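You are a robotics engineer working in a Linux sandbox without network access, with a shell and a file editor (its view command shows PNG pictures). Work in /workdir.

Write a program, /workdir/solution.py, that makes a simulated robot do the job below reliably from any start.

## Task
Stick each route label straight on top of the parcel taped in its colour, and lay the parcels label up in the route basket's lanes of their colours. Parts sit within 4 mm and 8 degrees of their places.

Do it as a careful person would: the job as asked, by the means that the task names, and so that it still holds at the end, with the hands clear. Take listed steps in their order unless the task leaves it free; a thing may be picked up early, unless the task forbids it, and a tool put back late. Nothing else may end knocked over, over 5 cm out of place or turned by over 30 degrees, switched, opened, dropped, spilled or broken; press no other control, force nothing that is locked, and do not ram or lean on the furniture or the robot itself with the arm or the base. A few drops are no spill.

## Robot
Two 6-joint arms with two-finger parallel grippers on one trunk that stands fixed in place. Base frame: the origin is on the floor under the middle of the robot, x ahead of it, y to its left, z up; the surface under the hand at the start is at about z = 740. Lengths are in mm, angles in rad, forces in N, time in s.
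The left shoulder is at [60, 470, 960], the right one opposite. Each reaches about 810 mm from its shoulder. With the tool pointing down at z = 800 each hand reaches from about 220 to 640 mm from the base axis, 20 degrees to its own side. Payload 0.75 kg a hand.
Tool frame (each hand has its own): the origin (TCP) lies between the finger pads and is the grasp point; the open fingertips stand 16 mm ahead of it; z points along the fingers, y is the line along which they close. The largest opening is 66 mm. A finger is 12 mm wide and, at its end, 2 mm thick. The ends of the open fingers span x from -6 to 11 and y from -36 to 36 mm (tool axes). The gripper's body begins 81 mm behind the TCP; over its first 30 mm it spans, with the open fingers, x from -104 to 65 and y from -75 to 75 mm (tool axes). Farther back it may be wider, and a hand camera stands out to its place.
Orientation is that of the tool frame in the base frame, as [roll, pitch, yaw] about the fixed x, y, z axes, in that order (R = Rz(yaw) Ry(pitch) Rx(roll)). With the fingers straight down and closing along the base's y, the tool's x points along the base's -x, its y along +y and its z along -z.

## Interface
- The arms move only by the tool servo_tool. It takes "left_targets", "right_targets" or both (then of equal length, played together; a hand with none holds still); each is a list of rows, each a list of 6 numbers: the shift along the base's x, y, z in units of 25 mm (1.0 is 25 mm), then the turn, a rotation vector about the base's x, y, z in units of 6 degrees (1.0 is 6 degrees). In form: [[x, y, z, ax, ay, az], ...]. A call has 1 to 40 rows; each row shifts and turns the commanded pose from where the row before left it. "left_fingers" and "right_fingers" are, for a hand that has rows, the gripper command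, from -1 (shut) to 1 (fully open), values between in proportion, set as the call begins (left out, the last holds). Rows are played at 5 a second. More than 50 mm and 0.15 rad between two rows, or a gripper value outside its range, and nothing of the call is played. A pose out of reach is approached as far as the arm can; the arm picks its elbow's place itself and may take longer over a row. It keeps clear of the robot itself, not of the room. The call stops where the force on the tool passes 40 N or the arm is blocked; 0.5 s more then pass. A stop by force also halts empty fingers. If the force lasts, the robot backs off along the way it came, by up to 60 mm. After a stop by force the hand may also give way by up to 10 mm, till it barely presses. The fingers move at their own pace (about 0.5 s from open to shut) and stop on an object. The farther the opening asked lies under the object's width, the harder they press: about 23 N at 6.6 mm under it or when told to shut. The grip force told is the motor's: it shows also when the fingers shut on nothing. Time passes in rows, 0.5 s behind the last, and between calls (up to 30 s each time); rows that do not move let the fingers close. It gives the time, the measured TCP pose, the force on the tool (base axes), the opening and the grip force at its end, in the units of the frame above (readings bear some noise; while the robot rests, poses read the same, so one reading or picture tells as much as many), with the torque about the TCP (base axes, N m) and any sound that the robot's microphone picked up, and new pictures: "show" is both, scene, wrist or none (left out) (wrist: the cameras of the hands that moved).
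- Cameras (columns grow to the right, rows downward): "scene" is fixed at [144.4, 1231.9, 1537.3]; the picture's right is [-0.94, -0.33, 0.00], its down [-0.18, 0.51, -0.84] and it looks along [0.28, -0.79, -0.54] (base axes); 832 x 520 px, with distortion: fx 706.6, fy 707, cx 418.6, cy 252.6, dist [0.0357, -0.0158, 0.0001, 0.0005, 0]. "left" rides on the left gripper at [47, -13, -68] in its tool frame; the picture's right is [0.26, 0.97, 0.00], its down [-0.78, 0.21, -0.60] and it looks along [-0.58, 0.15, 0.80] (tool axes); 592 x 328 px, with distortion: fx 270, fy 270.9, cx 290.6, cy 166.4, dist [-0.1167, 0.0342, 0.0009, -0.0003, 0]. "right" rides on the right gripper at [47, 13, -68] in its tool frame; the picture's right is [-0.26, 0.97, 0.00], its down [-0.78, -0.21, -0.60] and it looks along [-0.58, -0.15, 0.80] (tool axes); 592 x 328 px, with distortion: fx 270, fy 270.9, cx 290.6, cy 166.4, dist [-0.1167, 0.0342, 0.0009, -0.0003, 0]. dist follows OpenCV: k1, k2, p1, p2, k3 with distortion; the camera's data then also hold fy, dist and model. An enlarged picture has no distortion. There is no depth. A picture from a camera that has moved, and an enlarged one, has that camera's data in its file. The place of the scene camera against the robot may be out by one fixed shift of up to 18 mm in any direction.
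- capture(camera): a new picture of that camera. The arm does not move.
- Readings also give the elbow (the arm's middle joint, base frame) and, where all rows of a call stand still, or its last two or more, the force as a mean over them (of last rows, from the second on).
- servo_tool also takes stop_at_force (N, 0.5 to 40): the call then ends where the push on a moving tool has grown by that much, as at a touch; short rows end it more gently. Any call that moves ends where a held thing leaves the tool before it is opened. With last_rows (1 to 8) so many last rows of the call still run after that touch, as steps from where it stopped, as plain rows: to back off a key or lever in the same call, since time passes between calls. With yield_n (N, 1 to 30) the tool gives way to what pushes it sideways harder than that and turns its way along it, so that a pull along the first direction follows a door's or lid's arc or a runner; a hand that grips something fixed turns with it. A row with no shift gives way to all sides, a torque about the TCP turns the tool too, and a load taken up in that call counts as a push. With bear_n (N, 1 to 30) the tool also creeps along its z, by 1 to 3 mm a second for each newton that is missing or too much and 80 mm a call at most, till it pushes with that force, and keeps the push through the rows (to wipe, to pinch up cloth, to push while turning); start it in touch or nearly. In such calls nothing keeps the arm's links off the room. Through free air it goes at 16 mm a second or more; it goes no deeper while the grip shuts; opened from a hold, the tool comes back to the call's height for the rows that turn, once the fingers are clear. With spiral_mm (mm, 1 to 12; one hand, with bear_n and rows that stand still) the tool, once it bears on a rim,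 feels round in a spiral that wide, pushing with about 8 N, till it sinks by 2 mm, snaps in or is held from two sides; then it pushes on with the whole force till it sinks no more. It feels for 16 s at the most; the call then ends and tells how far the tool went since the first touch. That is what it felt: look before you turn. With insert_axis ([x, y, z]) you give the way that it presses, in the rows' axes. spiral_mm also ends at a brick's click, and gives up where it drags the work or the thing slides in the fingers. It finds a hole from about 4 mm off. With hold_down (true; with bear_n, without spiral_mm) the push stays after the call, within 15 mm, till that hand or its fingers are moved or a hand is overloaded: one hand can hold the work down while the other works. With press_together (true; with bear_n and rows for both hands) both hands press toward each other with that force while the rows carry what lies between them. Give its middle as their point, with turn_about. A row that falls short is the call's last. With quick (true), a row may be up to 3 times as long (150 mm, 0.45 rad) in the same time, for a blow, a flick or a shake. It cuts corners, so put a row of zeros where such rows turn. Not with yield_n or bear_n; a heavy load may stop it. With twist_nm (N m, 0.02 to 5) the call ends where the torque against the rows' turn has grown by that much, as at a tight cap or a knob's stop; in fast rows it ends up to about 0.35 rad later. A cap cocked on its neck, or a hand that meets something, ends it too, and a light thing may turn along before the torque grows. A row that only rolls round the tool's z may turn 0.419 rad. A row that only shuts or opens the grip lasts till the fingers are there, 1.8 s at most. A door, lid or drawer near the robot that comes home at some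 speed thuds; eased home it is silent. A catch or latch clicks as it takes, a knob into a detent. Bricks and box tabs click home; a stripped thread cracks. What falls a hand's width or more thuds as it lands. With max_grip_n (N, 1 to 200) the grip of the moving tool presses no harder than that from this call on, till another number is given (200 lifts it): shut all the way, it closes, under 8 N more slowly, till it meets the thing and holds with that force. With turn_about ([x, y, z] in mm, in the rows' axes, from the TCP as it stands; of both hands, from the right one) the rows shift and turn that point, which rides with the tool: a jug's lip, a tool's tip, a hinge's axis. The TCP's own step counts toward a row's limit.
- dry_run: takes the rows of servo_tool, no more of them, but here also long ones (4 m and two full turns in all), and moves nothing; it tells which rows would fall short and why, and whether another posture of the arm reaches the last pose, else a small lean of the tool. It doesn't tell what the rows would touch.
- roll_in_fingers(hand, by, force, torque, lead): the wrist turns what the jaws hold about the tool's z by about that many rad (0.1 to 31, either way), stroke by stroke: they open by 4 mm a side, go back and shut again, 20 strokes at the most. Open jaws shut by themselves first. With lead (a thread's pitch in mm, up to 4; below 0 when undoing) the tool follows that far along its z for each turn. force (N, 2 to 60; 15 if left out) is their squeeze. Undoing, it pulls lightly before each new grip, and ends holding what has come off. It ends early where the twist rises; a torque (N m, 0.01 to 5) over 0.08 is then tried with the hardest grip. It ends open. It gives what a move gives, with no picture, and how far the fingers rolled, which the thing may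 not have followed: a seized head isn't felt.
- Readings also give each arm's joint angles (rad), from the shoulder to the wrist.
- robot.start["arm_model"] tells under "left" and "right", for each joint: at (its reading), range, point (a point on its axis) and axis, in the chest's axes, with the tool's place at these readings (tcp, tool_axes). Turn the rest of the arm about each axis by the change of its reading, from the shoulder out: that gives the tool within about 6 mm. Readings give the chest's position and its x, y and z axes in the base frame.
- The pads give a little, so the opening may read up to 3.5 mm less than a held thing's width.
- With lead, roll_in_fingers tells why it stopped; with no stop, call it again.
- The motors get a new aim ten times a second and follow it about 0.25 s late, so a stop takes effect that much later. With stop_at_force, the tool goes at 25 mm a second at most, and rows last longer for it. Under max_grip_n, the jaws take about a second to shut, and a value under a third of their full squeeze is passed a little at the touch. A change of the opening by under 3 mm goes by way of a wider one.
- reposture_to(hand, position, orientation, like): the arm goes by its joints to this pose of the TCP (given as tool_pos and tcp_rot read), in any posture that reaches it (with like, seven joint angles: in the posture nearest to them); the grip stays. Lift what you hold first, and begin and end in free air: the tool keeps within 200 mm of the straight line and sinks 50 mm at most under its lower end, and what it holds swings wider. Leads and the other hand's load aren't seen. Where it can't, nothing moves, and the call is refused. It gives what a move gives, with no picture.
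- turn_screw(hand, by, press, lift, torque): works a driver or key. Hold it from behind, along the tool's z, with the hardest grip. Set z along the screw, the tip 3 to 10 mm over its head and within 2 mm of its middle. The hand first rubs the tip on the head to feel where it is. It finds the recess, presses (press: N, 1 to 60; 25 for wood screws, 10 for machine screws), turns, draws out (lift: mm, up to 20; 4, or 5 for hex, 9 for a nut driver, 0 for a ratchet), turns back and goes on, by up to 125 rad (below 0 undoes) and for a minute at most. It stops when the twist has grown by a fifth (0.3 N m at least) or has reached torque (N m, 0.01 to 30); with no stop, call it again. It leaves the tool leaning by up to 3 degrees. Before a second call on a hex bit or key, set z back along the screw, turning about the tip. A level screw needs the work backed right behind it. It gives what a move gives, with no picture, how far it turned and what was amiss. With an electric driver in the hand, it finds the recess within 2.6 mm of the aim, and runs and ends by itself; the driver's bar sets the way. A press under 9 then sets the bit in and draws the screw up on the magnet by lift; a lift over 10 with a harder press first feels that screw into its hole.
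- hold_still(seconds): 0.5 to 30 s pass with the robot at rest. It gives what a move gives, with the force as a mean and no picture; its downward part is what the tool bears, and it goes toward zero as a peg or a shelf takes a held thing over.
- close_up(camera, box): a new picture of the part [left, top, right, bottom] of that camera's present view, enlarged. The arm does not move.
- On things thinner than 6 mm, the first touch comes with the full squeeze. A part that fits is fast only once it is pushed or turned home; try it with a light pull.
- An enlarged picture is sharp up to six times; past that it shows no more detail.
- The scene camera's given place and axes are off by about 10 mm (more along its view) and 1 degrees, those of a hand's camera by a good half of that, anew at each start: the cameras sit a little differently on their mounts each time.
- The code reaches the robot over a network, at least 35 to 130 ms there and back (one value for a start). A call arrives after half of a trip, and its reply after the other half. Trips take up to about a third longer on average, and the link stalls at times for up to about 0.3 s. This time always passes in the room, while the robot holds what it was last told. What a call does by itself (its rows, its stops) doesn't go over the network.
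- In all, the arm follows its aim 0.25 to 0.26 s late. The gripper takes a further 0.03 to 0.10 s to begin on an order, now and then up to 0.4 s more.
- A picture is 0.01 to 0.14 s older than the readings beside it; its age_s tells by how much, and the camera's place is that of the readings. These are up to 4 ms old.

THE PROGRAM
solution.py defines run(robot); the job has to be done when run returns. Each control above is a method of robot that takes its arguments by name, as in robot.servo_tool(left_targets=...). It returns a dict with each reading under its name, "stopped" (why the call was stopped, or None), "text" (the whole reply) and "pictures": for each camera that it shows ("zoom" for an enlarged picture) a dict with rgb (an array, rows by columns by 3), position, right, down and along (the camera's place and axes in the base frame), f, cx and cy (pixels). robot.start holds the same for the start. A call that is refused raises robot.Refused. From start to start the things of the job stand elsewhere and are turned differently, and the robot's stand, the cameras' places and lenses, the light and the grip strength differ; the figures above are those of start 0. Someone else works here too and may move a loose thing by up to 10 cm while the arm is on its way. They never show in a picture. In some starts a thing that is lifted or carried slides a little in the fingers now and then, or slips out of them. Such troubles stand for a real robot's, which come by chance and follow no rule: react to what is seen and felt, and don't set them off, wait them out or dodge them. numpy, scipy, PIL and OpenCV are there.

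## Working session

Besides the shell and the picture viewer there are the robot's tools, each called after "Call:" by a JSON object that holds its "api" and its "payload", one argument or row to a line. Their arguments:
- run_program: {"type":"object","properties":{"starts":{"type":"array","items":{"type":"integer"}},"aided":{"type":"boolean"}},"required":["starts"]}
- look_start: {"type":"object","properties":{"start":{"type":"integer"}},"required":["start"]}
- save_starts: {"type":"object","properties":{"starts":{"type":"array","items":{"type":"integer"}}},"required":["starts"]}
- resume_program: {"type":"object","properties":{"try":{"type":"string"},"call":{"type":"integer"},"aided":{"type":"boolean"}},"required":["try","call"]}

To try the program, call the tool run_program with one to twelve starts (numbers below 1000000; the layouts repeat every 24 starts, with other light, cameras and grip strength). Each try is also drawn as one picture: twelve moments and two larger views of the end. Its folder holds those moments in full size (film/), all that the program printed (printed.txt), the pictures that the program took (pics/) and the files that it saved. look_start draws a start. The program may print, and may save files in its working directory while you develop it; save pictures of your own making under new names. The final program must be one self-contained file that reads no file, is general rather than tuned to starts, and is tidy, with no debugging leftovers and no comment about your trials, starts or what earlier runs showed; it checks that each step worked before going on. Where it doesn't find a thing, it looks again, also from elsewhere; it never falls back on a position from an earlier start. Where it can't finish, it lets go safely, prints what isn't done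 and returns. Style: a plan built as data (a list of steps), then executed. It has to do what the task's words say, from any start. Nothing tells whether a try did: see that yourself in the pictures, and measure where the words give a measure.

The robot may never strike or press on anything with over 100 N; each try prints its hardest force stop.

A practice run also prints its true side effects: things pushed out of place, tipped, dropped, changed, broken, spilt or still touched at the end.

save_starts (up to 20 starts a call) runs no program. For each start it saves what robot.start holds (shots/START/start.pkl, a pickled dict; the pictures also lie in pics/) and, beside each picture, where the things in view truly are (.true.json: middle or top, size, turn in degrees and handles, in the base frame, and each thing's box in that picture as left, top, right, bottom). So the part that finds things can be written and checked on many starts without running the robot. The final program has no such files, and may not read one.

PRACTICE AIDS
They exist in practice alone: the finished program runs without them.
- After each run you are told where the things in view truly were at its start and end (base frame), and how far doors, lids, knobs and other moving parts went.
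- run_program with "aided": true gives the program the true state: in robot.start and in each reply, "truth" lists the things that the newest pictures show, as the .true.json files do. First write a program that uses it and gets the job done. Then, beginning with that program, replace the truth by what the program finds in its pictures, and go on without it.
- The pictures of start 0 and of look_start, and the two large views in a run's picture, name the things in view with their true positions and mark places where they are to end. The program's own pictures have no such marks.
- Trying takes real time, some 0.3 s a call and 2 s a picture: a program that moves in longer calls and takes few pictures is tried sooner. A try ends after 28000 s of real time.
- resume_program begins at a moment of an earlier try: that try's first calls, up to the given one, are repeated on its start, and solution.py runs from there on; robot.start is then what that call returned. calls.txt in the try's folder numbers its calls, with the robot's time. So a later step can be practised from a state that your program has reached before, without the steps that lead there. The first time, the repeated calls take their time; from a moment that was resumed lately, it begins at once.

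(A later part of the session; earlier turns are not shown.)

```bash
cd /workdir; wc -l src/*.py; cat dev/b.sh; cat src/a_geom.py src/b_vision.py
```

```text
  144 src/a_geom.py
  300 src/b_vision.py
  166 src/c_models.py
   69 src/d_find.py
  417 src/e_hands.py
  572 src/f_job.py
   47 src/g_run.py
 1715 total
#!/bin/bash
# b.sh [experiment]: build solution.py
cd /workdir; for f in src/[a-z]_*.py; do cat $f; echo; echo; done | cat -s > /tmp/core.py
python3 - "$@" <<'P'
import sys,re,glob
s="\n\n\n".join(open(f).read().strip("\n") for f in sorted(glob.glob('/workdir/src/[a-z]_*.py')))+"\n"
if sys.argv[1:]: s+=open('/workdir/dev/hook.py').read()+open(f'/workdir/dev/{sys.argv[1]}.py').read()
compile(s,'s','exec'); open('/workdir/solution.py','w').write(s); print(len(s.splitlines()),'lines')
P
import collections
import copy
import functools
import itertools

import cv2
import numpy as np
from scipy.optimize import linear_sum_assignment
from scipy.spatial.distance import cdist
from scipy.spatial.transform import Rotation

# ---------------------------------------------------------------- the things of the job (mm)

TABLE = 740.0
TOLERANCE = 4.0
PARCELS = {  # length, width, height; listed in the order of the leaflet
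    "red": (108, 56, 50), "yellow": (104, 54, 42), "green": (110, 57, 56),
    "purple": (106, 55, 46), "orange": (102, 56, 53)}
TAPE_WIDTH = 24.0
LABEL = (78.0, 46.0)
BAND = (18.8, 37.0, 21.0)   # a label's colour band: from x, to x, half width
LINER = 75.4                # height of the labels on their dispenser
LABEL_PITCH = 61.0
LANE_PITCH = 74.0
RIM, SIGN, FLOOR = 44.0, 94.0, 4.0   # heights of the basket's rim, sign and floor
PAINT = {
    "red": (205, 45, 40), "yellow": (225, 190, 35), "green": (40, 135, 65),
    "purple": (115, 55, 165), "orange": (230, 118, 35), "card": (145, 112, 66),
    "blue": (22, 38, 140), "white": (225, 228, 232), "liner": (172, 200, 220),
    "dark": (48, 52, 57), "table": (145, 148, 152)}
HUES = {  # hue and its tolerance (degrees), colourfulness against the bench's grey, purity in shade
    "red": (0, 6, 0.5, 0.8), "orange": (12, 6, 0.7, 0.88), "yellow": (33, 10, 1.1, 0.93),
    "green": (128, 14, 0.22, 0.7), "purple": (268, 20, 0.3, 0.7), "blue": (235, 10, 0.1, 0.9)}

# ---------------------------------------------------------------- geometry

UP = np.array([0.0, 0.0, 1.0])
SIDE = {"left": 1, "right": -1}
TIP = 16.0   # from the TCP to the fingertips
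OPEN = 66    # the fingers' largest opening


def unit(v):
    v = np.asarray(v, float)
    return v / np.maximum(np.linalg.norm(v, axis=-1, keepdims=True), 1e-9)


def frame(at=(0, 0, 0), turn=(0, 0, 0)):
    """A 4 x 4 pose from a place and a rotation vector in degrees."""
    T = np.eye(4)
    T[:3, :3] = Rotation.from_rotvec(turn, degrees=True).as_matrix()
    T[:3, 3] = at
    return T


def planar(x, y, z, yaw):
    return frame((x, y, z), (0, 0, yaw))


def apply(T, points):
    return np.asarray(points, float) @ T[:3, :3].T + T[:3, 3]


def inverse(T):
    return np.linalg.inv(T)


def yaw_of(T):
    return np.degrees(np.arctan2(T[1, 0], T[0, 0]))


def wrap(angle, period=360.0):
    return (angle + period / 2) % period - period / 2


def turn_of(R):
    return Rotation.from_matrix(R[:3, :3]).as_rotvec(degrees=True)


def nudged(T, step, pivot=None):
    """T turned by step[3:] (degrees, base axes) about the pivot and shifted by step[:3]."""
    pivot = T[:3, 3] if pivot is None else pivot
    return frame(pivot + step[:3], step[3:]) @ frame(-pivot) @ T


def shifted(T, by):
    return frame(by) @ T


def between(A, B):
    """The step for nudged() that takes pose A to pose B."""
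    return np.r_[B[:3, 3] - A[:3, 3], turn_of(B[:3, :3] @ A[:3, :3].T)]


def apart(A, B):
    """How far two poses lie apart, in mm or in fifths of a degree."""
    step = between(A, B)
    return max(np.linalg.norm(step[:3]), 5 * np.linalg.norm(step[3:]))


def pointing(at, heading, lean=0.0):
    """The tool with its fingers down, tipped by lean toward heading, closing across it."""
    return planar(*at, heading) @ frame(turn=(0, -lean, 0)) @ frame(turn=(0, 180, 0))


def shoulder(hand):
    return np.array([60.0, 470 * SIDE[hand], 960])


def joints_for(hand, T, branch):
    """The joint angles for a tool pose and how far they stay from their limits (rad).
    branch is the sign of the wrist's bend."""
    side = -SIDE[hand]
    wrist = T[:3, 3] - 200 * T[:3, 2] - shoulder(hand)
    upper, fore, offset = np.hypot(59.5, 300), 300.0, np.arctan2(59.5, 300)
    bend = (wrist @ wrist - upper ** 2 - fore ** 2) / (2 * upper * fore)
    if abs(bend) >= 1:
        return None, 1 - abs(bend) - 0.2
    bend, waist = np.arccos(bend), np.arctan2(wrist[1], wrist[0])
    lift = (np.arctan2(np.hypot(*wrist[:2]), wrist[2]) - offset
            - np.arctan2(fore * np.sin(bend), upper + fore * np.cos(bend)))
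    M = Rotation.from_euler("ZY", (waist, lift + bend + offset)).as_matrix().T @ T[:3, :3]
    roll = np.arctan2(branch * M[1, 2], branch * M[0, 2])
    pitch = branch * np.arccos(np.clip(M[2, 2], -1, 1))
    spin = np.arctan2(branch * M[2, 1], -branch * M[2, 0])
    q = np.array([side * waist, lift, 0, bend + offset, side * roll, pitch, side * spin])
    return q, min(1.22 - lift, bend - 0.2, 3.1 - q[3], 3.05 - abs(roll), 3.05 - abs(spin),
                  2.19 - pitch, pitch + 1.83, abs(pitch) - 0.1)


def pose_for(hand, joints):
    """The tool pose at these joint angles."""
    waist, lift, _, elbow, roll, pitch, spin = np.degrees(joints)
    side = -SIDE[hand]
    return (planar(*shoulder(hand), side * waist) @ frame(turn=(0, lift, 0))
            @ frame((59.5, 0, 300), (0, elbow, 0)) @ planar(0, 0, 300, side * roll)
            @ frame(turn=(0, pitch, 0)) @ planar(0, 0, 200, side * spin))


def box(x, y, z):
    """A solid from three (low, high) pairs."""
    return np.array([x, y, z], float).T


# ---------------------------------------------------------------- pictures

def features(rgb):
    """Log brightness and two log colour ratios: their steps ignore gain and colour cast."""
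    r, g, b = np.moveaxis(np.log(np.asarray(rgb, np.float32) + 12), -1, 0)
    return np.stack([(r + g + b) / 3, r - g, (r + g) / 2 - b], -1)


def smoothed(rgb):
    return cv2.GaussianBlur(features(rgb), (0, 0), 0.8)


def contrast(inside, outside, brightness=0.0):
    """Weights that score the feature step from one paint to another as 1."""
    step = features(PAINT[inside]) - features(PAINT[outside])
    weights = step * (brightness, 1, 1)
    return weights / (weights @ step)


class View:
    """One picture with its camera. pose has the picture's right, down and along as axes."""

    def __init__(self, picture):
        self.rgb = picture["rgb"]
        self.size = np.array(self.rgb.shape[1::-1])
        self.image = smoothed(self.rgb)
        self.focal = np.array([picture["f"], picture.get("fy", picture["f"])])
        self.centre = np.array([picture["cx"], picture["cy"]])
        self.dist = np.asarray(picture.get("dist", np.zeros(5)), float)
        self.pose = frame(picture["position"])
        axes = np.column_stack([picture[k] for k in ("right", "down", "along")])
        self.pose[:3, :3] = Rotation.from_matrix(axes).as_matrix()
        self.pivot = self.pose[:3, 3].copy()
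        self.doubt = np.array([12, 12, 12, 1, 1, 1], float)
        self.hidden = np.zeros(self.rgb.shape[:2], np.uint8)

    def project(self, points):
        """Pixels and depths of points."""
        c = (points - self.pose[:3, 3]) @ self.pose[:3, :3]
        depth = np.maximum(c[..., 2], 1.0)
        x, y = c[..., 0] / depth, c[..., 1] / depth
        if self.dist.any():
            k1, k2, p1, p2 = self.dist[:4]
            r2 = np.minimum(x * x + y * y, 4.0)
            gain = 1 + k1 * r2 + k2 * r2 * r2
            x, y = (x * gain + 2 * p1 * x * y + p2 * (r2 + 2 * x * x),
                    y * gain + 2 * p2 * x * y + p1 * (r2 + 2 * y * y))
        return np.stack([x, y], -1) * self.focal + self.centre, depth

    def onto_level(self, pixels, z):
        """Where the rays through pixels meet the level z."""
        flat = (np.asarray(pixels, float) - self.centre) / self.focal
        flat = cv2.undistortPoints(flat.reshape(-1, 1, 2), np.eye(3), self.dist).reshape(-1, 2)
        rays = np.c_[flat, np.ones(len(flat))] @ self.pose[:3, :3].T
        eye = self.pose[:3, 3]
        return eye + rays * ((z - eye[2]) / np.minimum(rays[:, 2:], -1e-3))

    def shows(self, pixels):
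        inside = ((pixels > 3) & (pixels < self.size - 4)).all(-1)
        at = np.clip(pixels, 0, self.size - 1).astype(int)
        return inside & (self.hidden[at[..., 1], at[..., 0]] == 0)

    def sample(self, pixels):
        """Features at an (n, m, 2) array of pixels."""
        return cv2.remap(self.image, pixels.astype(np.float32), None, cv2.INTER_LINEAR,
                         borderMode=cv2.BORDER_REPLICATE)

    def hide(self, points, margin=3):
        """Mark the outline of a convex body as hidden."""
        pixels, depth = self.project(points)
        if (depth > 8).sum() >= 3:
            hull = cv2.convexHull(np.clip(pixels[depth > 8], -4000, 4000).astype(np.int32))
            cv2.fillConvexPoly(self.hidden, hull, 1)
            cv2.polylines(self.hidden, [hull], True, 1, 2 * margin + 1)

    def tints(self):
        """Hue, saturation and value in linear light, balanced on the grey parts of the picture.
        Glare on the tape adds white, which changes neither hue nor saturation times value."""
        linear = (cv2.GaussianBlur(self.rgb.astype(np.float32), (0, 0), 0.7) / 255) ** 2.2
        light = self.image[..., 0]
        grey = (np.linalg.norm(self.image[..., 1:], axis=-1) < 0.3) & (light > np.median(light))
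        white = np.median(linear[grey], axis=0) if grey.any() else np.float32(0.25)
        return cv2.cvtColor(linear / white, cv2.COLOR_RGB2HSV)

    def painted(self, paint, pixel=None):
        """Which pixels, or whether one, has a paint. Yellow has the hue of card, but is purer
        or stronger."""
        tints = self.tints if pixel is None else self.tints[round(pixel[1]), round(pixel[0])]
        (hue, tolerance, least, pure), (h, s, v) = HUES[paint], np.moveaxis(tints, -1, 0)
        strong = (s * v > least) | ((s > pure) & (s * v > least / 2))
        return (np.abs(wrap(h - hue)) < tolerance) & strong & (s > 0.25)

    def blobs(self, paint):
        """The pixels of each patch of a paint, the largest first."""
        mask = (self.painted(paint) & (self.hidden == 0)).astype(np.uint8)
        mask = cv2.morphologyEx(mask, cv2.MORPH_OPEN, np.ones((2, 2)))
        count, marks, stats, _ = cv2.connectedComponentsWithStats(mask)
        order = sorted(range(1, count), key=lambda i: -stats[i, cv2.CC_STAT_AREA])
        return [np.argwhere(marks == i)[:, ::-1] for i in order[:12] if stats[i, cv2.CC_STAT_AREA] >= 8]


# ---------------------------------------------------------------- shapes as coloured edges

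def edge(a, b, out, weights, faces=(), radius=0.0, room=4.0, spacing=5.0, fine=False):
    """Samples along an edge from a to b. out points from its inside paint to its outside one;
    room is how wide both paints are at least. With one face normal the edge shows while that
    face does; with two it is an outline, rounded by radius, and shows while just one of them
    does. Fine edges repeat too closely to be sought from afar."""
    a, b = np.asarray(a, float), np.asarray(b, float)
    count = max(1, round(np.linalg.norm(b - a) / spacing))
    normals = list(faces) + [(0, 0, 0)] * (2 - len(faces))
    row = np.r_[unit(b - a), unit(out), weights, normals[0], normals[1], radius, room, fine]
    return np.c_[a + np.outer((np.arange(count) + 0.5) / count, b - a), np.tile(row, (count, 1))]


def patch(middle, half_u, half_v, weights, trim=0.85, **options):
    """The four edges of a painted rectangle that faces along half_u x half_v."""
    middle, u, v = (np.asarray(p, float) for p in (middle, half_u, half_v))
    return [edge(middle + a - trim * b, middle + a + trim * b, a, weights,
                 [unit(np.cross(u, v))], **options) for a, b in ((u, v), (-u, v), (v, u), (-v, u))]


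UNSURE = np.array([30, 30, 0, 0, 0, 10.0])
KNOWN = np.array([1.5, 1.5, 0, 0, 0, 1.2])
FIRM = np.array([0.3, 0.3, 0, 0, 0, 0.15])


class Thing:
    """A rigid shape: its pose, how unsure that is (mm, degrees), its edges, its solids, and
    marks (paint, point) by whose colours it is told from its like."""

    def __init__(self, name, pose, edges=(), solids=(), marks=(), doubt=UNSURE):
        self.name, self.pose, self.solids, self.marks = name, pose, list(solids), list(marks)
        self.edges = np.vstack([np.zeros((0, 21)), *edges])
        self.doubt = np.array(doubt, float)
        self.match, self.found, self.sought = 0.0, 0, 0

    @property
    def at(self):
        return self.pose[:3, 3]

    def guessed_at(self, pose):
        guess = copy.copy(self)
        guess.pose, guess.doubt = pose, UNSURE
        return guess

    def hides(self, eye, points, pose=None):
        """Which of the points lie behind this thing, seen from the eye."""
        back = inverse(self.pose if pose is None else pose)
        eye, rays = apply(back, eye), (points - eye) @ back[:3, :3].T
        rays = np.where(np.abs(rays) < 1e-6, 1e-6, rays)
        hidden = np.zeros(len(points), bool)
        for solid in self.solids:
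            cuts = (solid[:, None] - eye) / rays
            enter, leave = cuts.min(0).max(-1), cuts.max(0).min(-1)
            hidden |= (enter < leave) & (leave > 0) & ((1 - enter) * np.linalg.norm(rays, axis=-1) > 11)
        return hidden

    def rate(self, hits, across, fine):
        """Note how many edge samples were found, and their share along the weaker direction."""
        self.found, self.sought = int(hits.sum()), len(hits)
        share, endwise = self.found / max(self.sought, 1), np.abs(across @ self.pose[:3, 1]) < 0.6
        self.match = min((hits[group].sum() + 4 * share) / (group.sum() + 4)
                         for group in (endwise & ~fine, ~endwise & ~fine))

    def has_its_colours(self, view, others=()):
        points = apply(self.pose, [point for _, point in self.marks])
        pixels = view.project(points)[0]
        seen = view.shows(pixels)
        for other in [self, *others]:
            seen &= ~other.hides(view.pose[:3, 3], points)
        right = [view.painted(paint, pixel) for (paint, _), pixel, ok in zip(self.marks, pixels, seen) if ok]
        return len(right) > 0 and np.mean(right) > 0.45

    def outline(self, view, others=(), pose=None):
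        """The edge samples that face the camera: points, outward directions across the line
        of sight, weights, room and fineness."""
        pose = self.pose if pose is None else pose
        eye, e = apply(inverse(pose), view.pose[:3, 3]), self.edges
        sight = unit(eye - e[:, :3])
        first, second = (sight * e[:, 12:15]).sum(1), (sight * e[:, 15:18]).sum(1)
        seen = np.where(e[:, 15:18].any(1), first * second < 0,
                        (first > 0.2) | ~e[:, 12:15].any(1))
        across = np.cross(e[:, 3:6], sight)
        seen &= np.linalg.norm(across, axis=1) > 0.3
        across = unit(across) * np.sign((across * e[:, 6:9]).sum(1))[:, None]
        points = apply(pose, e[:, :3] + across * e[:, 18:19])
        seen &= ~self.hides(view.pose[:3, 3], points, pose)
        for other in others:
            if other.name != self.name:
                seen &= ~other.hides(view.pose[:3, 3], points)
        slant = np.where(e[:, 18] > 0, 1.0, np.abs((across * e[:, 6:9]).sum(1)))
        return (points[seen], across[seen] @ pose[:3, :3].T, e[seen, 9:12], (e[:, 19] * slant)[seen],
                e[seen, 20] > 0)


def moved(edges, T):
    e = np.vstack(edges).copy()
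    e[:, :3] = apply(T, e[:, :3])
    for k in (3, 6, 12, 15):
        e[:, k:k + 3] = e[:, k:k + 3] @ T[:3, :3].T
    return e


# ---------------------------------------------------------------- fitting shapes to a picture

def search(view, thing, reach, turns, others=(), step=4.0):
    """Move a thing to the level shift and the turn (a yaw or a rotation vector) at which its
    edges match the picture best."""
    grid = np.arange(-round(reach / step), round(reach / step) + 1) * step
    shifts = np.array([(x, y, 0) for x in grid for y in grid if np.hypot(x, y) <= reach + 1])
    best, best_pose = 0.0, thing.pose
    for turn in turns:
        pose = nudged(thing.pose, np.r_[0, 0, 0, turn * (UP if np.ndim(turn) == 0 else 1)])
        points, across, weights, _, fine = thing.outline(view, others, pose)
        pick = np.flatnonzero(~fine & (view.shows(view.project(points)[0]) | (reach > 60)))
        stride = len(pick) // 160 + 1
        pick = pick[::stride]
        if not len(pick):
            continue
        inner, outer = (view.project(shifts[:, None] + points[pick] + k * 0.8 * step * across[pick])[0]
                        for k in (-1, 1))
        scores = ((view.sample(inner) - view.sample(outer)) * weights[pick]).sum(-1)
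        total = stride * (np.clip(scores, -0.5, 0.8) * (view.shows(inner) & view.shows(outer))).sum(1)
        if total.max() > best:
            best, best_pose = total.max(), shifted(pose, shifts[total.argmax()])
    thing.pose = best_pose


def find_edges(view, thing, others, reach):
    """Look across each visible edge sample, reach mm to either side. Gives the samples' points,
    outward directions, fineness and scales (pixels a mm), and the offsets found (mm or nan)."""
    points, across, weights, room, fine = thing.outline(view, others)
    pixels, depth = view.project(points)
    normals = view.project(points + across)[0] - pixels
    keep = view.shows(pixels) & (depth > 20) & ~(fine & (reach > 3.5))
    points, across, weights, room, fine, pixels, normals = (
        a[keep] for a in (points, across, weights, room, fine, pixels, normals))
    scale = np.linalg.norm(normals, axis=1)
    if not len(points):
        return points, across, fine, scale, scale
    span = np.maximum(reach * scale, 2.5)
    ticks = np.linspace(-1, 1, 41)
    line = pixels[:, None] + unit(normals)[:, None] * np.outer(span, ticks)[..., None]
    gap = unit(normals) * np.clip(np.minimum(0.5 * room * scale, 0.2 * span), 1.3, None)[:, None]
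    inner, outer = line - gap[:, None], line + gap[:, None]
    score = ((view.sample(inner) - view.sample(outer)) * weights[:, None]).sum(-1)
    score *= view.shows(inner) & view.shows(outer)
    peak = (np.clip(score, 0, None) * np.exp(-0.7 * ticks ** 2)).argmax(1)
    rows = np.arange(len(peak))
    strength = score[rows, peak]
    near = np.abs(ticks - ticks[peak, None]) * span[:, None] <= 2 * np.linalg.norm(gap, axis=1)[:, None]
    mass = np.clip(score - 0.6 * strength[:, None], 0, None) * near
    offset = (mass * ticks).sum(1) / np.maximum(mass.sum(1), 1e-9) * span / scale
    offset[(strength < 0.22) | (np.abs(ticks[peak]) == 1)] = np.nan
    return points, across, fine, scale, offset


def fit(view, things, others=(), reaches=(7, 5, 3.5, 2.5, 2, 2)):
    """Adjust the camera and the things together, each within its doubt, so that the things'
    edges lie on those of the picture. Each thing gets the share and count of edges matched."""
    bodies = [view, *things]
    doubts = np.concatenate([body.doubt for body in bodies])
    free, total = doubts > 0, np.zeros(len(doubts))
    for reach in reaches:
        rows, offsets, noises = [np.zeros((0, len(doubts)))], [np.zeros(0)], [np.zeros(0)]
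        for k, thing in enumerate(things, 1):
            points, across, fine, scale, offset = find_edges(view, thing, [*things, *others], reach)
            noise = np.hypot(0.35, 0.5 / scale)
            thing.rate(np.abs(offset) < 2.5 * noise, across, fine)
            got = ~np.isnan(offset)
            points, across, row = points[got], across[got], np.zeros((got.sum(), len(doubts)))
            for index, sign, pivot in ((0, -1, view.pivot), (k, 1, thing.at)):
                row[:, 6 * index:6 * index + 6] = sign * np.c_[across, np.radians(np.cross(points - pivot, across))]
            rows.append(row), offsets.append(offset[got]), noises.append(noise[got])
        J, offset, noise = np.vstack(rows)[:, free], np.concatenate(offsets), np.concatenate(noises)
        prior, step = 1 / doubts[free] ** 2, np.zeros(free.sum())
        for tolerance in np.geomspace(reach, 0.25 * reach, 5):
            miss = (offset - J @ step) / np.maximum(tolerance, 1.5 * noise)
            weight = 1 / (1 + miss ** 2) ** 2 / (2.5 * np.maximum(noise, 0.12 * reach)) ** 2
            normal = J.T @ (J * weight[:, None]) + np.diag(prior)
            step = np.linalg.solve(normal, J.T @ (weight * offset) - prior * total[free])
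        steps = np.zeros(len(doubts))
        steps[free] = step
        total += steps
        view.pose = nudged(view.pose, steps[:6], view.pivot)
        view.pivot = view.pivot + steps[:3]
        for k, thing in enumerate(things, 1):
            thing.pose = nudged(thing.pose, steps[6 * k:6 * k + 6])



def fit_anew(view, things, others=()):
    """Seek fitted things once more nearby, in case they have caught on the wrong edges."""
    doubtful = [thing for thing in things if thing.match < 0.8]
    for thing in doubtful:
        search(view, thing, 14, [0], [*things, *others], step=2)
    if doubtful:
        fit(view, things, others, (3.5, 2.5, 2, 2))
```

```bash
cd /workdir; cat src/c_models.py src/d_find.py
```

```text
# ---------------------------------------------------------------- the shapes of the job

def band_edges(colour):
    """A label's colour band, in the label's frame: x runs from the tab toward the band."""
    start, end, half = BAND
    return patch(((start + end) / 2, 0, 0), ((end - start) / 2, 0, 0), (0, half, 0),
                 contrast(colour, "white", 0.3), room=2.5, spacing=4)


def make_label(colour, pose, flat_from=-LABEL[0] / 2):
    """A label on a parcel, as far as it lies flat."""
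    x, y, white = LABEL[0] / 2, LABEL[1] / 2, contrast("white", "card", 1.0)
    edges = band_edges(colour) + [edge((flat_from + 2, s * y, 0), (x - 2, s * y, 0), (0, s, 0), white,
                                       [UP], room=2, spacing=4, fine=True) for s in (1, -1)]
    edges += [edge((end, 2 - y, 0), (end, y - 2, 0), (end, 0, 0), white, [UP], room=2, spacing=4, fine=True)
              for end in (x, -x) if end >= flat_from]
    return Thing(colour + " label", pose, edges, [box((-x, x), (-y, y), (-0.2, 0))],
                 [(colour, (28, k, 0)) for k in (-14, -7, 0, 7, 14)])


def make_parcel(colour, pose, covered=False, label=None):
    """A parcel about the middle of its top, x along its tape. A label may cover the tape; label
    is its pose on the parcel once that is known."""
    length, width, height = PARCELS[colour]
    radius, tape, bare = 2.0, TAPE_WIDTH / 2, 44 * covered
    half, middle = np.array([length, width, height]) / 2 - radius, np.array([0, 0, -height / 2])
    card, axes, edges = contrast("card", "table"), np.eye(3), []
    for along, (i, j) in ((0, (1, 2)), (1, (0, 2)), (2, (0, 1))):
        for si, sj in itertools.product((1, -1), repeat=2):
            faces = (si * axes[i], sj * axes[j])
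            line, reach = middle + half * (faces[0] + faces[1]), half[along] - 2
            spans = [(-reach, -tape - 2), (tape + 2, reach)] if along == 1 else [(-reach, reach)]
            edges += [edge(line + a * axes[along], line + b * axes[along], faces[0] + faces[1], card,
                           faces, radius, 3.5 if covered else 5, 3 if along == 1 else 5) for a, b in spans]
    for sx in (1, -1):
        edges.append(edge((sx * half[0], 2 - tape, -radius), (sx * half[0], tape - 2, -radius), (sx, 0, 1),
                          contrast(colour, "table"), [(sx, 0, 0), UP], radius, 5, 3))
    weights = contrast(colour, "card", 1.0 if colour in ("yellow", "orange") else 0.3)
    marks = [(colour, (x, 0, 0)) for x in np.linspace(-47, 47, 11) if abs(x) >= bare]
    for sx, sy in itertools.product((1, -1), repeat=2):
        x, y = sx * length / 2, sy * tape
        edges.append(edge((sx * bare, y, 0), (x - 2 * sx, y, 0), (0, sy, 0), weights, [UP], room=8))
        edges.append(edge((x, y, -3), (x, y, -0.55 * height), (0, sy, 0), weights, [(sx, 0, 0)], room=8))
    if label is not None:
        stuck = make_label(colour, label)
        edges.append(moved([stuck.edges], label))
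        marks += [(colour, apply(label, point)) for _, point in stuck.marks]
    solid = box((-length / 2, length / 2), (-width / 2, width / 2), (-height, 0))
    parcel = Thing(colour, pose, edges, [solid], marks)
    parcel.covered = covered
    return parcel


def lane_offset(colour):
    return (2 - list(PARCELS).index(colour)) * LANE_PITCH


def make_basket(pose):
    """The basket about the middle of its underside, x toward its sign."""
    edges, blue, dividers = [], contrast("blue", "table"), np.arange(-1.5, 2) * LANE_PITCH
    corner = [(54 + 20 * np.cos(a), 176.4 + 20 * np.sin(a)) for a in np.radians([0, 30, 60, 90])]
    for sx, sy in itertools.product((1, -1), repeat=2):
        ring = np.array([(74, 0), *corner, (0, 196.4)]) * (sx, sy)
        for a, b in zip(ring, ring[1:]):
            out = unit(np.cross((*(b - a), 0), UP)) * sx * sy
            edges.append(edge((*a, 38.7), (*b, 38.7), out, blue, [UP, out - 0.35 * UP], 4.4, room=8,
                              spacing=8 if a[0] == b[0] else 4))
        edges.append(edge((62 * sx, 0, 1), (62 * sx, 170 * sy, 1), (sx, 0, -1), blue,
                          [(sx, 0, -0.35)], room=8, spacing=12, fine=True))
    for x, z, out, face in ((67.5, RIM, (-1, 0, -1), (-1, 0, 0)), (67.5, SIGN, (-1, 0, 1), (1, 0, 0))):
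        edges.append(edge((x, -170, z), (x, 170, z), out, contrast("white", "blue"), [face], spacing=12))
    for colour in PARCELS:
        edges += patch((67.5, lane_offset(colour), 58.5), (0, 0, 9.9), (0, 30.5, 0),
                       contrast(colour, "white", 0.3))
    for x, y in itertools.product(np.arange(-3, 4, 2) * 11.63, np.arange(-10, 11) * 16.31):
        if np.abs(y - dividers).min() > 7:
            edges += patch((x, y, 2), (4.4, 0, 0), (0, 4, 0), contrast("table", "blue"), room=3,
                           spacing=9, fine=True)
    walls = [box((-78, -64), (-200, 200), (0, RIM)), box((64, 78), (-200, 200), (0, RIM)),
             box((-78, 78), (-200, -186), (0, RIM)), box((-78, 78), (186, 200), (0, RIM)),
             box((67, 72), (-192, 192), (0, SIGN))]
    return Thing("basket", pose, edges, walls + [box((-66, 66), (y - 2, y + 2), (0, 30)) for y in dividers],
                 [("blue", (-73, y, RIM - 1)) for y in range(-160, 161, 40)])


def make_dispenser(pose, slots):
    """The dispenser about the middle of its row of labels, x away from their tabs.
    slots tells how far along y the label of each colour lies."""
    dark, liner = contrast("dark", "table", 1.0) * (1, 0, 0), contrast("liner", "dark", 1.0)
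    tab, back, half = contrast("white", "table", 1.0), -LABEL[0] / 2, LABEL[1] / 2
    edges = []
    for colour, y in slots.items():
        edges += [moved(band_edges(colour), frame((0, y, 0))),
                  edge((back, y - half + 2, 0), (back, y + half - 2, 0), (-1, 0, 0), tab, [UP], room=2.5)]
        edges += [edge((back + 2, y + s * half, 0), (-16, y + s * half, 0), (0, s, 0), tab, [UP], room=2)
                  for s in (1, -1)]
    for y in np.arange(-150, 151, 5):
        if all(abs(y - slot) > half + 8 for slot in slots.values()):
            edges.append(edge((-7.5, y - 2, 0), (-7.5, y + 2, 0), (-1, 0, 0), liner, [UP], fine=True))
    edges += [edge((80.5, -150, -1.6), (80.5, 150, -1.6), (1, 0, 0), liner, [UP], room=3, spacing=10, fine=True),
              edge((-4, -148, -LINER), (-4, 148, -LINER), (-1, 0, -1), dark, [(-1, 0, 0)], spacing=12)]
    for s in (1, -1):
        edges += [edge((-5, 152 * s, 0), (76, 152 * s, 0), (0, s, 0), liner, [UP], room=3, spacing=10),
                  edge((0, 154 * s, -LINER), (80, 154 * s, -LINER), (0, s, -1), dark, [(0, s, 0)], spacing=12)]
        edges += [edge((x, 154 * s, 3 - LINER), (x, 154 * s, -8), (out, s, 0), dark,
                       [(out, 0, 0), (0, s, 0)], spacing=10) for x, out in ((-4, -1), (84, 1))]
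    solids = [box((-4, 84), (-154, 154), (-LINER, -1)), box((-14, -4), (-154, 154), (-6, -1))]
    solids += [box((back, -14), (y - half, y + half), (-1, 0)) for y in slots.values()]
    dispenser = Thing("dispenser", pose, edges, solids, [(colour, (28, y, 0)) for colour, y in slots.items()])
    dispenser.slots = slots
    return dispenser


def make_fingers(width):
    """The edges of both fingers that the hand's own camera sees, in the tool frame."""
    edges, dark = [], contrast("dark", "table", 1.0) * (1, 0, 0)
    for s in (1, -1):
        outer, inner = np.array([7.3, s * (width / 2 + 2.5), TIP]), np.array([-2.3, s * width / 2, TIP])
        for start, slope, out in ((outer, np.array([0.21, 0.42 * s, -1]), (1, s, 0)),
                                  (inner, np.array([-0.35, 0.09 * s, -1]), (-1, -s, 0))):
            edges.append(edge(start + 1.5 * slope, start + 28 * slope, out, dark, spacing=1.5, room=3))
        edges.append(edge(inner + (1, 0, 0), inner + (8, 0, 0), (0, -s, 0.1), dark, spacing=0.8, room=3))
    return Thing("fingers", np.eye(4), edges, doubt=np.zeros(6))


def finger_section(width, side, back):
    """The corners of a finger's cross-section, so far back from its tip."""
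    xs = (max(-2.3 - 0.38 * back, -30), min(7.3 + 0.25 * back, 27))
    ys = (width / 2, width / 2 + min(2.5 + 0.43 * back, 30))
    return np.array([(x, side * y, TIP - back) for x in xs for y in ys])


HAND_BODY = [box((-43, 27), (-75, 75), (-97, -73)), box((-120, -30), (-22, 22), (-135, -93)),
             box((27, 65), (-30, 30), (-100, -68)), box((-35, 35), (-35, 35), (-230, -97))]


@functools.lru_cache(maxsize=None)
def hand_points(width):
    """Points all over a hand with its fingers that far open, in the tool frame."""
    points = []
    for side, back in itertools.product((1, -1), [0, 5, 10, 16, 23, 31, 40, 50, 62, 75]):
        corners = finger_section(width, side, back)
        points += [corners, (corners[:2] + corners[2:]) / 2]
    for low, high in HAND_BODY:
        grid = np.array(list(itertools.product(
            *(np.linspace(a, b, int((b - a) / 16) + 2) for a, b in zip(low, high)))))
        points.append(grid[((grid == low) | (grid == high)).sum(1) >= 2])
    return np.vstack(points)


def solid_points(solid, spacing=12.0):
    """Points along the edges of a solid."""
    grid = np.array(list(itertools.product(
        *(np.linspace(a, b, int((b - a) / spacing) + 2) for a, b in solid.T))))
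    return grid[((grid == solid[0]) | (grid == solid[1])).sum(1) >= 2]


def clearance(points, things):
    """How near the points come to any of the things (mm; below 0 inside one)."""
    least = 1000.0
    for thing in things:
        local = apply(inverse(thing.pose), points)
        for low, high in thing.solids:
            gaps = np.maximum(low - local, local - high)
            least = min(least, (np.linalg.norm(np.maximum(gaps, 0), axis=1) + np.minimum(gaps.max(1), 0)).min())
    return least
# ---------------------------------------------------------------- finding things anywhere in a picture

def on_bench(point):
    return 150 < point[0] < 850 and abs(point[1]) < 800


def spread_of(points):
    """The middle, the long way (degrees) and the length of level points."""
    middle, sides, turn = cv2.minAreaRect(points[:, :2].astype(np.float32))
    return np.array(middle), turn + 90 * (sides[1] > sides[0]), max(sides)


def parcel_guesses(view, colour):
    level = TABLE + PARCELS[colour][2]
    for blob in view.blobs(colour):
        middle, yaw, length = spread_of(view.onto_level(blob, level))
        if on_bench(middle) and 35 < length < 230:
            yield make_parcel(colour, planar(*middle, level, yaw)), 36, np.arange(-30, 31, 7.5)


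def labelled_guesses(view, parcel):
    """A label leaves too little of the tape to tell which way its parcel lies."""
    level = TABLE + PARCELS[parcel.name][2]
    for blob in view.blobs(parcel.name)[:6]:
        middle, _, length = spread_of(view.onto_level(blob, level))
        if on_bench(middle) and 15 < length < 120:
            yield parcel.guessed_at(planar(*middle, level, 0)), 64, np.arange(0, 360, 10)


def basket_guesses(view):
    for blob in view.blobs("blue")[:2]:
        middle, yaw, length = spread_of(view.onto_level(blob, TABLE + 30))
        if on_bench(middle) and length > 200:
            for turn, end in itertools.product((90, -90), (1, -1)):
                pose = planar(*middle, TABLE, yaw + turn) @ frame((0, end * (length / 2 - 200), 0))
                yield make_basket(pose), 40, np.arange(-12, 13, 2)


def dispenser_guesses(view):
    """Rows of five evenly spaced spots, one of each colour."""
    spots = [np.array([view.onto_level(blob, TABLE + LINER).mean(0) for blob in view.blobs(colour)])
             for colour in PARCELS]
    if not all(len(found) for found in spots):
        return
    offsets, rows = np.arange(2, -3, -1) * LABEL_PITCH, []
    for a, b in itertools.permutations(np.vstack(spots), 2):
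        if a[1] > b[1] and on_bench(a) and abs(np.linalg.norm(a - b) - 4 * LABEL_PITCH) < 24:
            misses = np.array([cdist(found, np.linspace(a, b, 5)).min(0) for found in spots])
            order = linear_sum_assignment(misses)
            pose = planar(*(a + b) / 2, np.degrees(np.arctan2(b[0] - a[0], a[1] - b[1])))
            rows.append((misses[order].max(), pose @ frame((-np.mean(BAND[:2]), 0, 0)), offsets[order[1]]))
    for miss, pose, slots in sorted(rows, key=lambda row: row[0])[:3]:
        if miss < 16:
            yield make_dispenser(pose, dict(zip(PARCELS, slots))), 12, (-3, 0, 3)


def best_guess(view, guesses, others=()):
    """The guess that fits the picture best, if it fits well. The camera is left as it was."""
    fitted = []
    for thing, reach, turns in guesses:
        search(view, thing, reach, turns, others)
        seen_from = copy.copy(view)
        fit(seen_from, [thing], others)
        fit_anew(seen_from, [thing], others)
        if thing.match > 0.55 and thing.found >= 35 and thing.has_its_colours(seen_from, others):
            place = view.onto_level([seen_from.project(thing.at)[0]], thing.at[2])[0]
            thing.pose = shifted(thing.pose, place - thing.at)
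            fitted.append(thing)
    return max(fitted, key=lambda thing: thing.match * thing.found, default=None)
```

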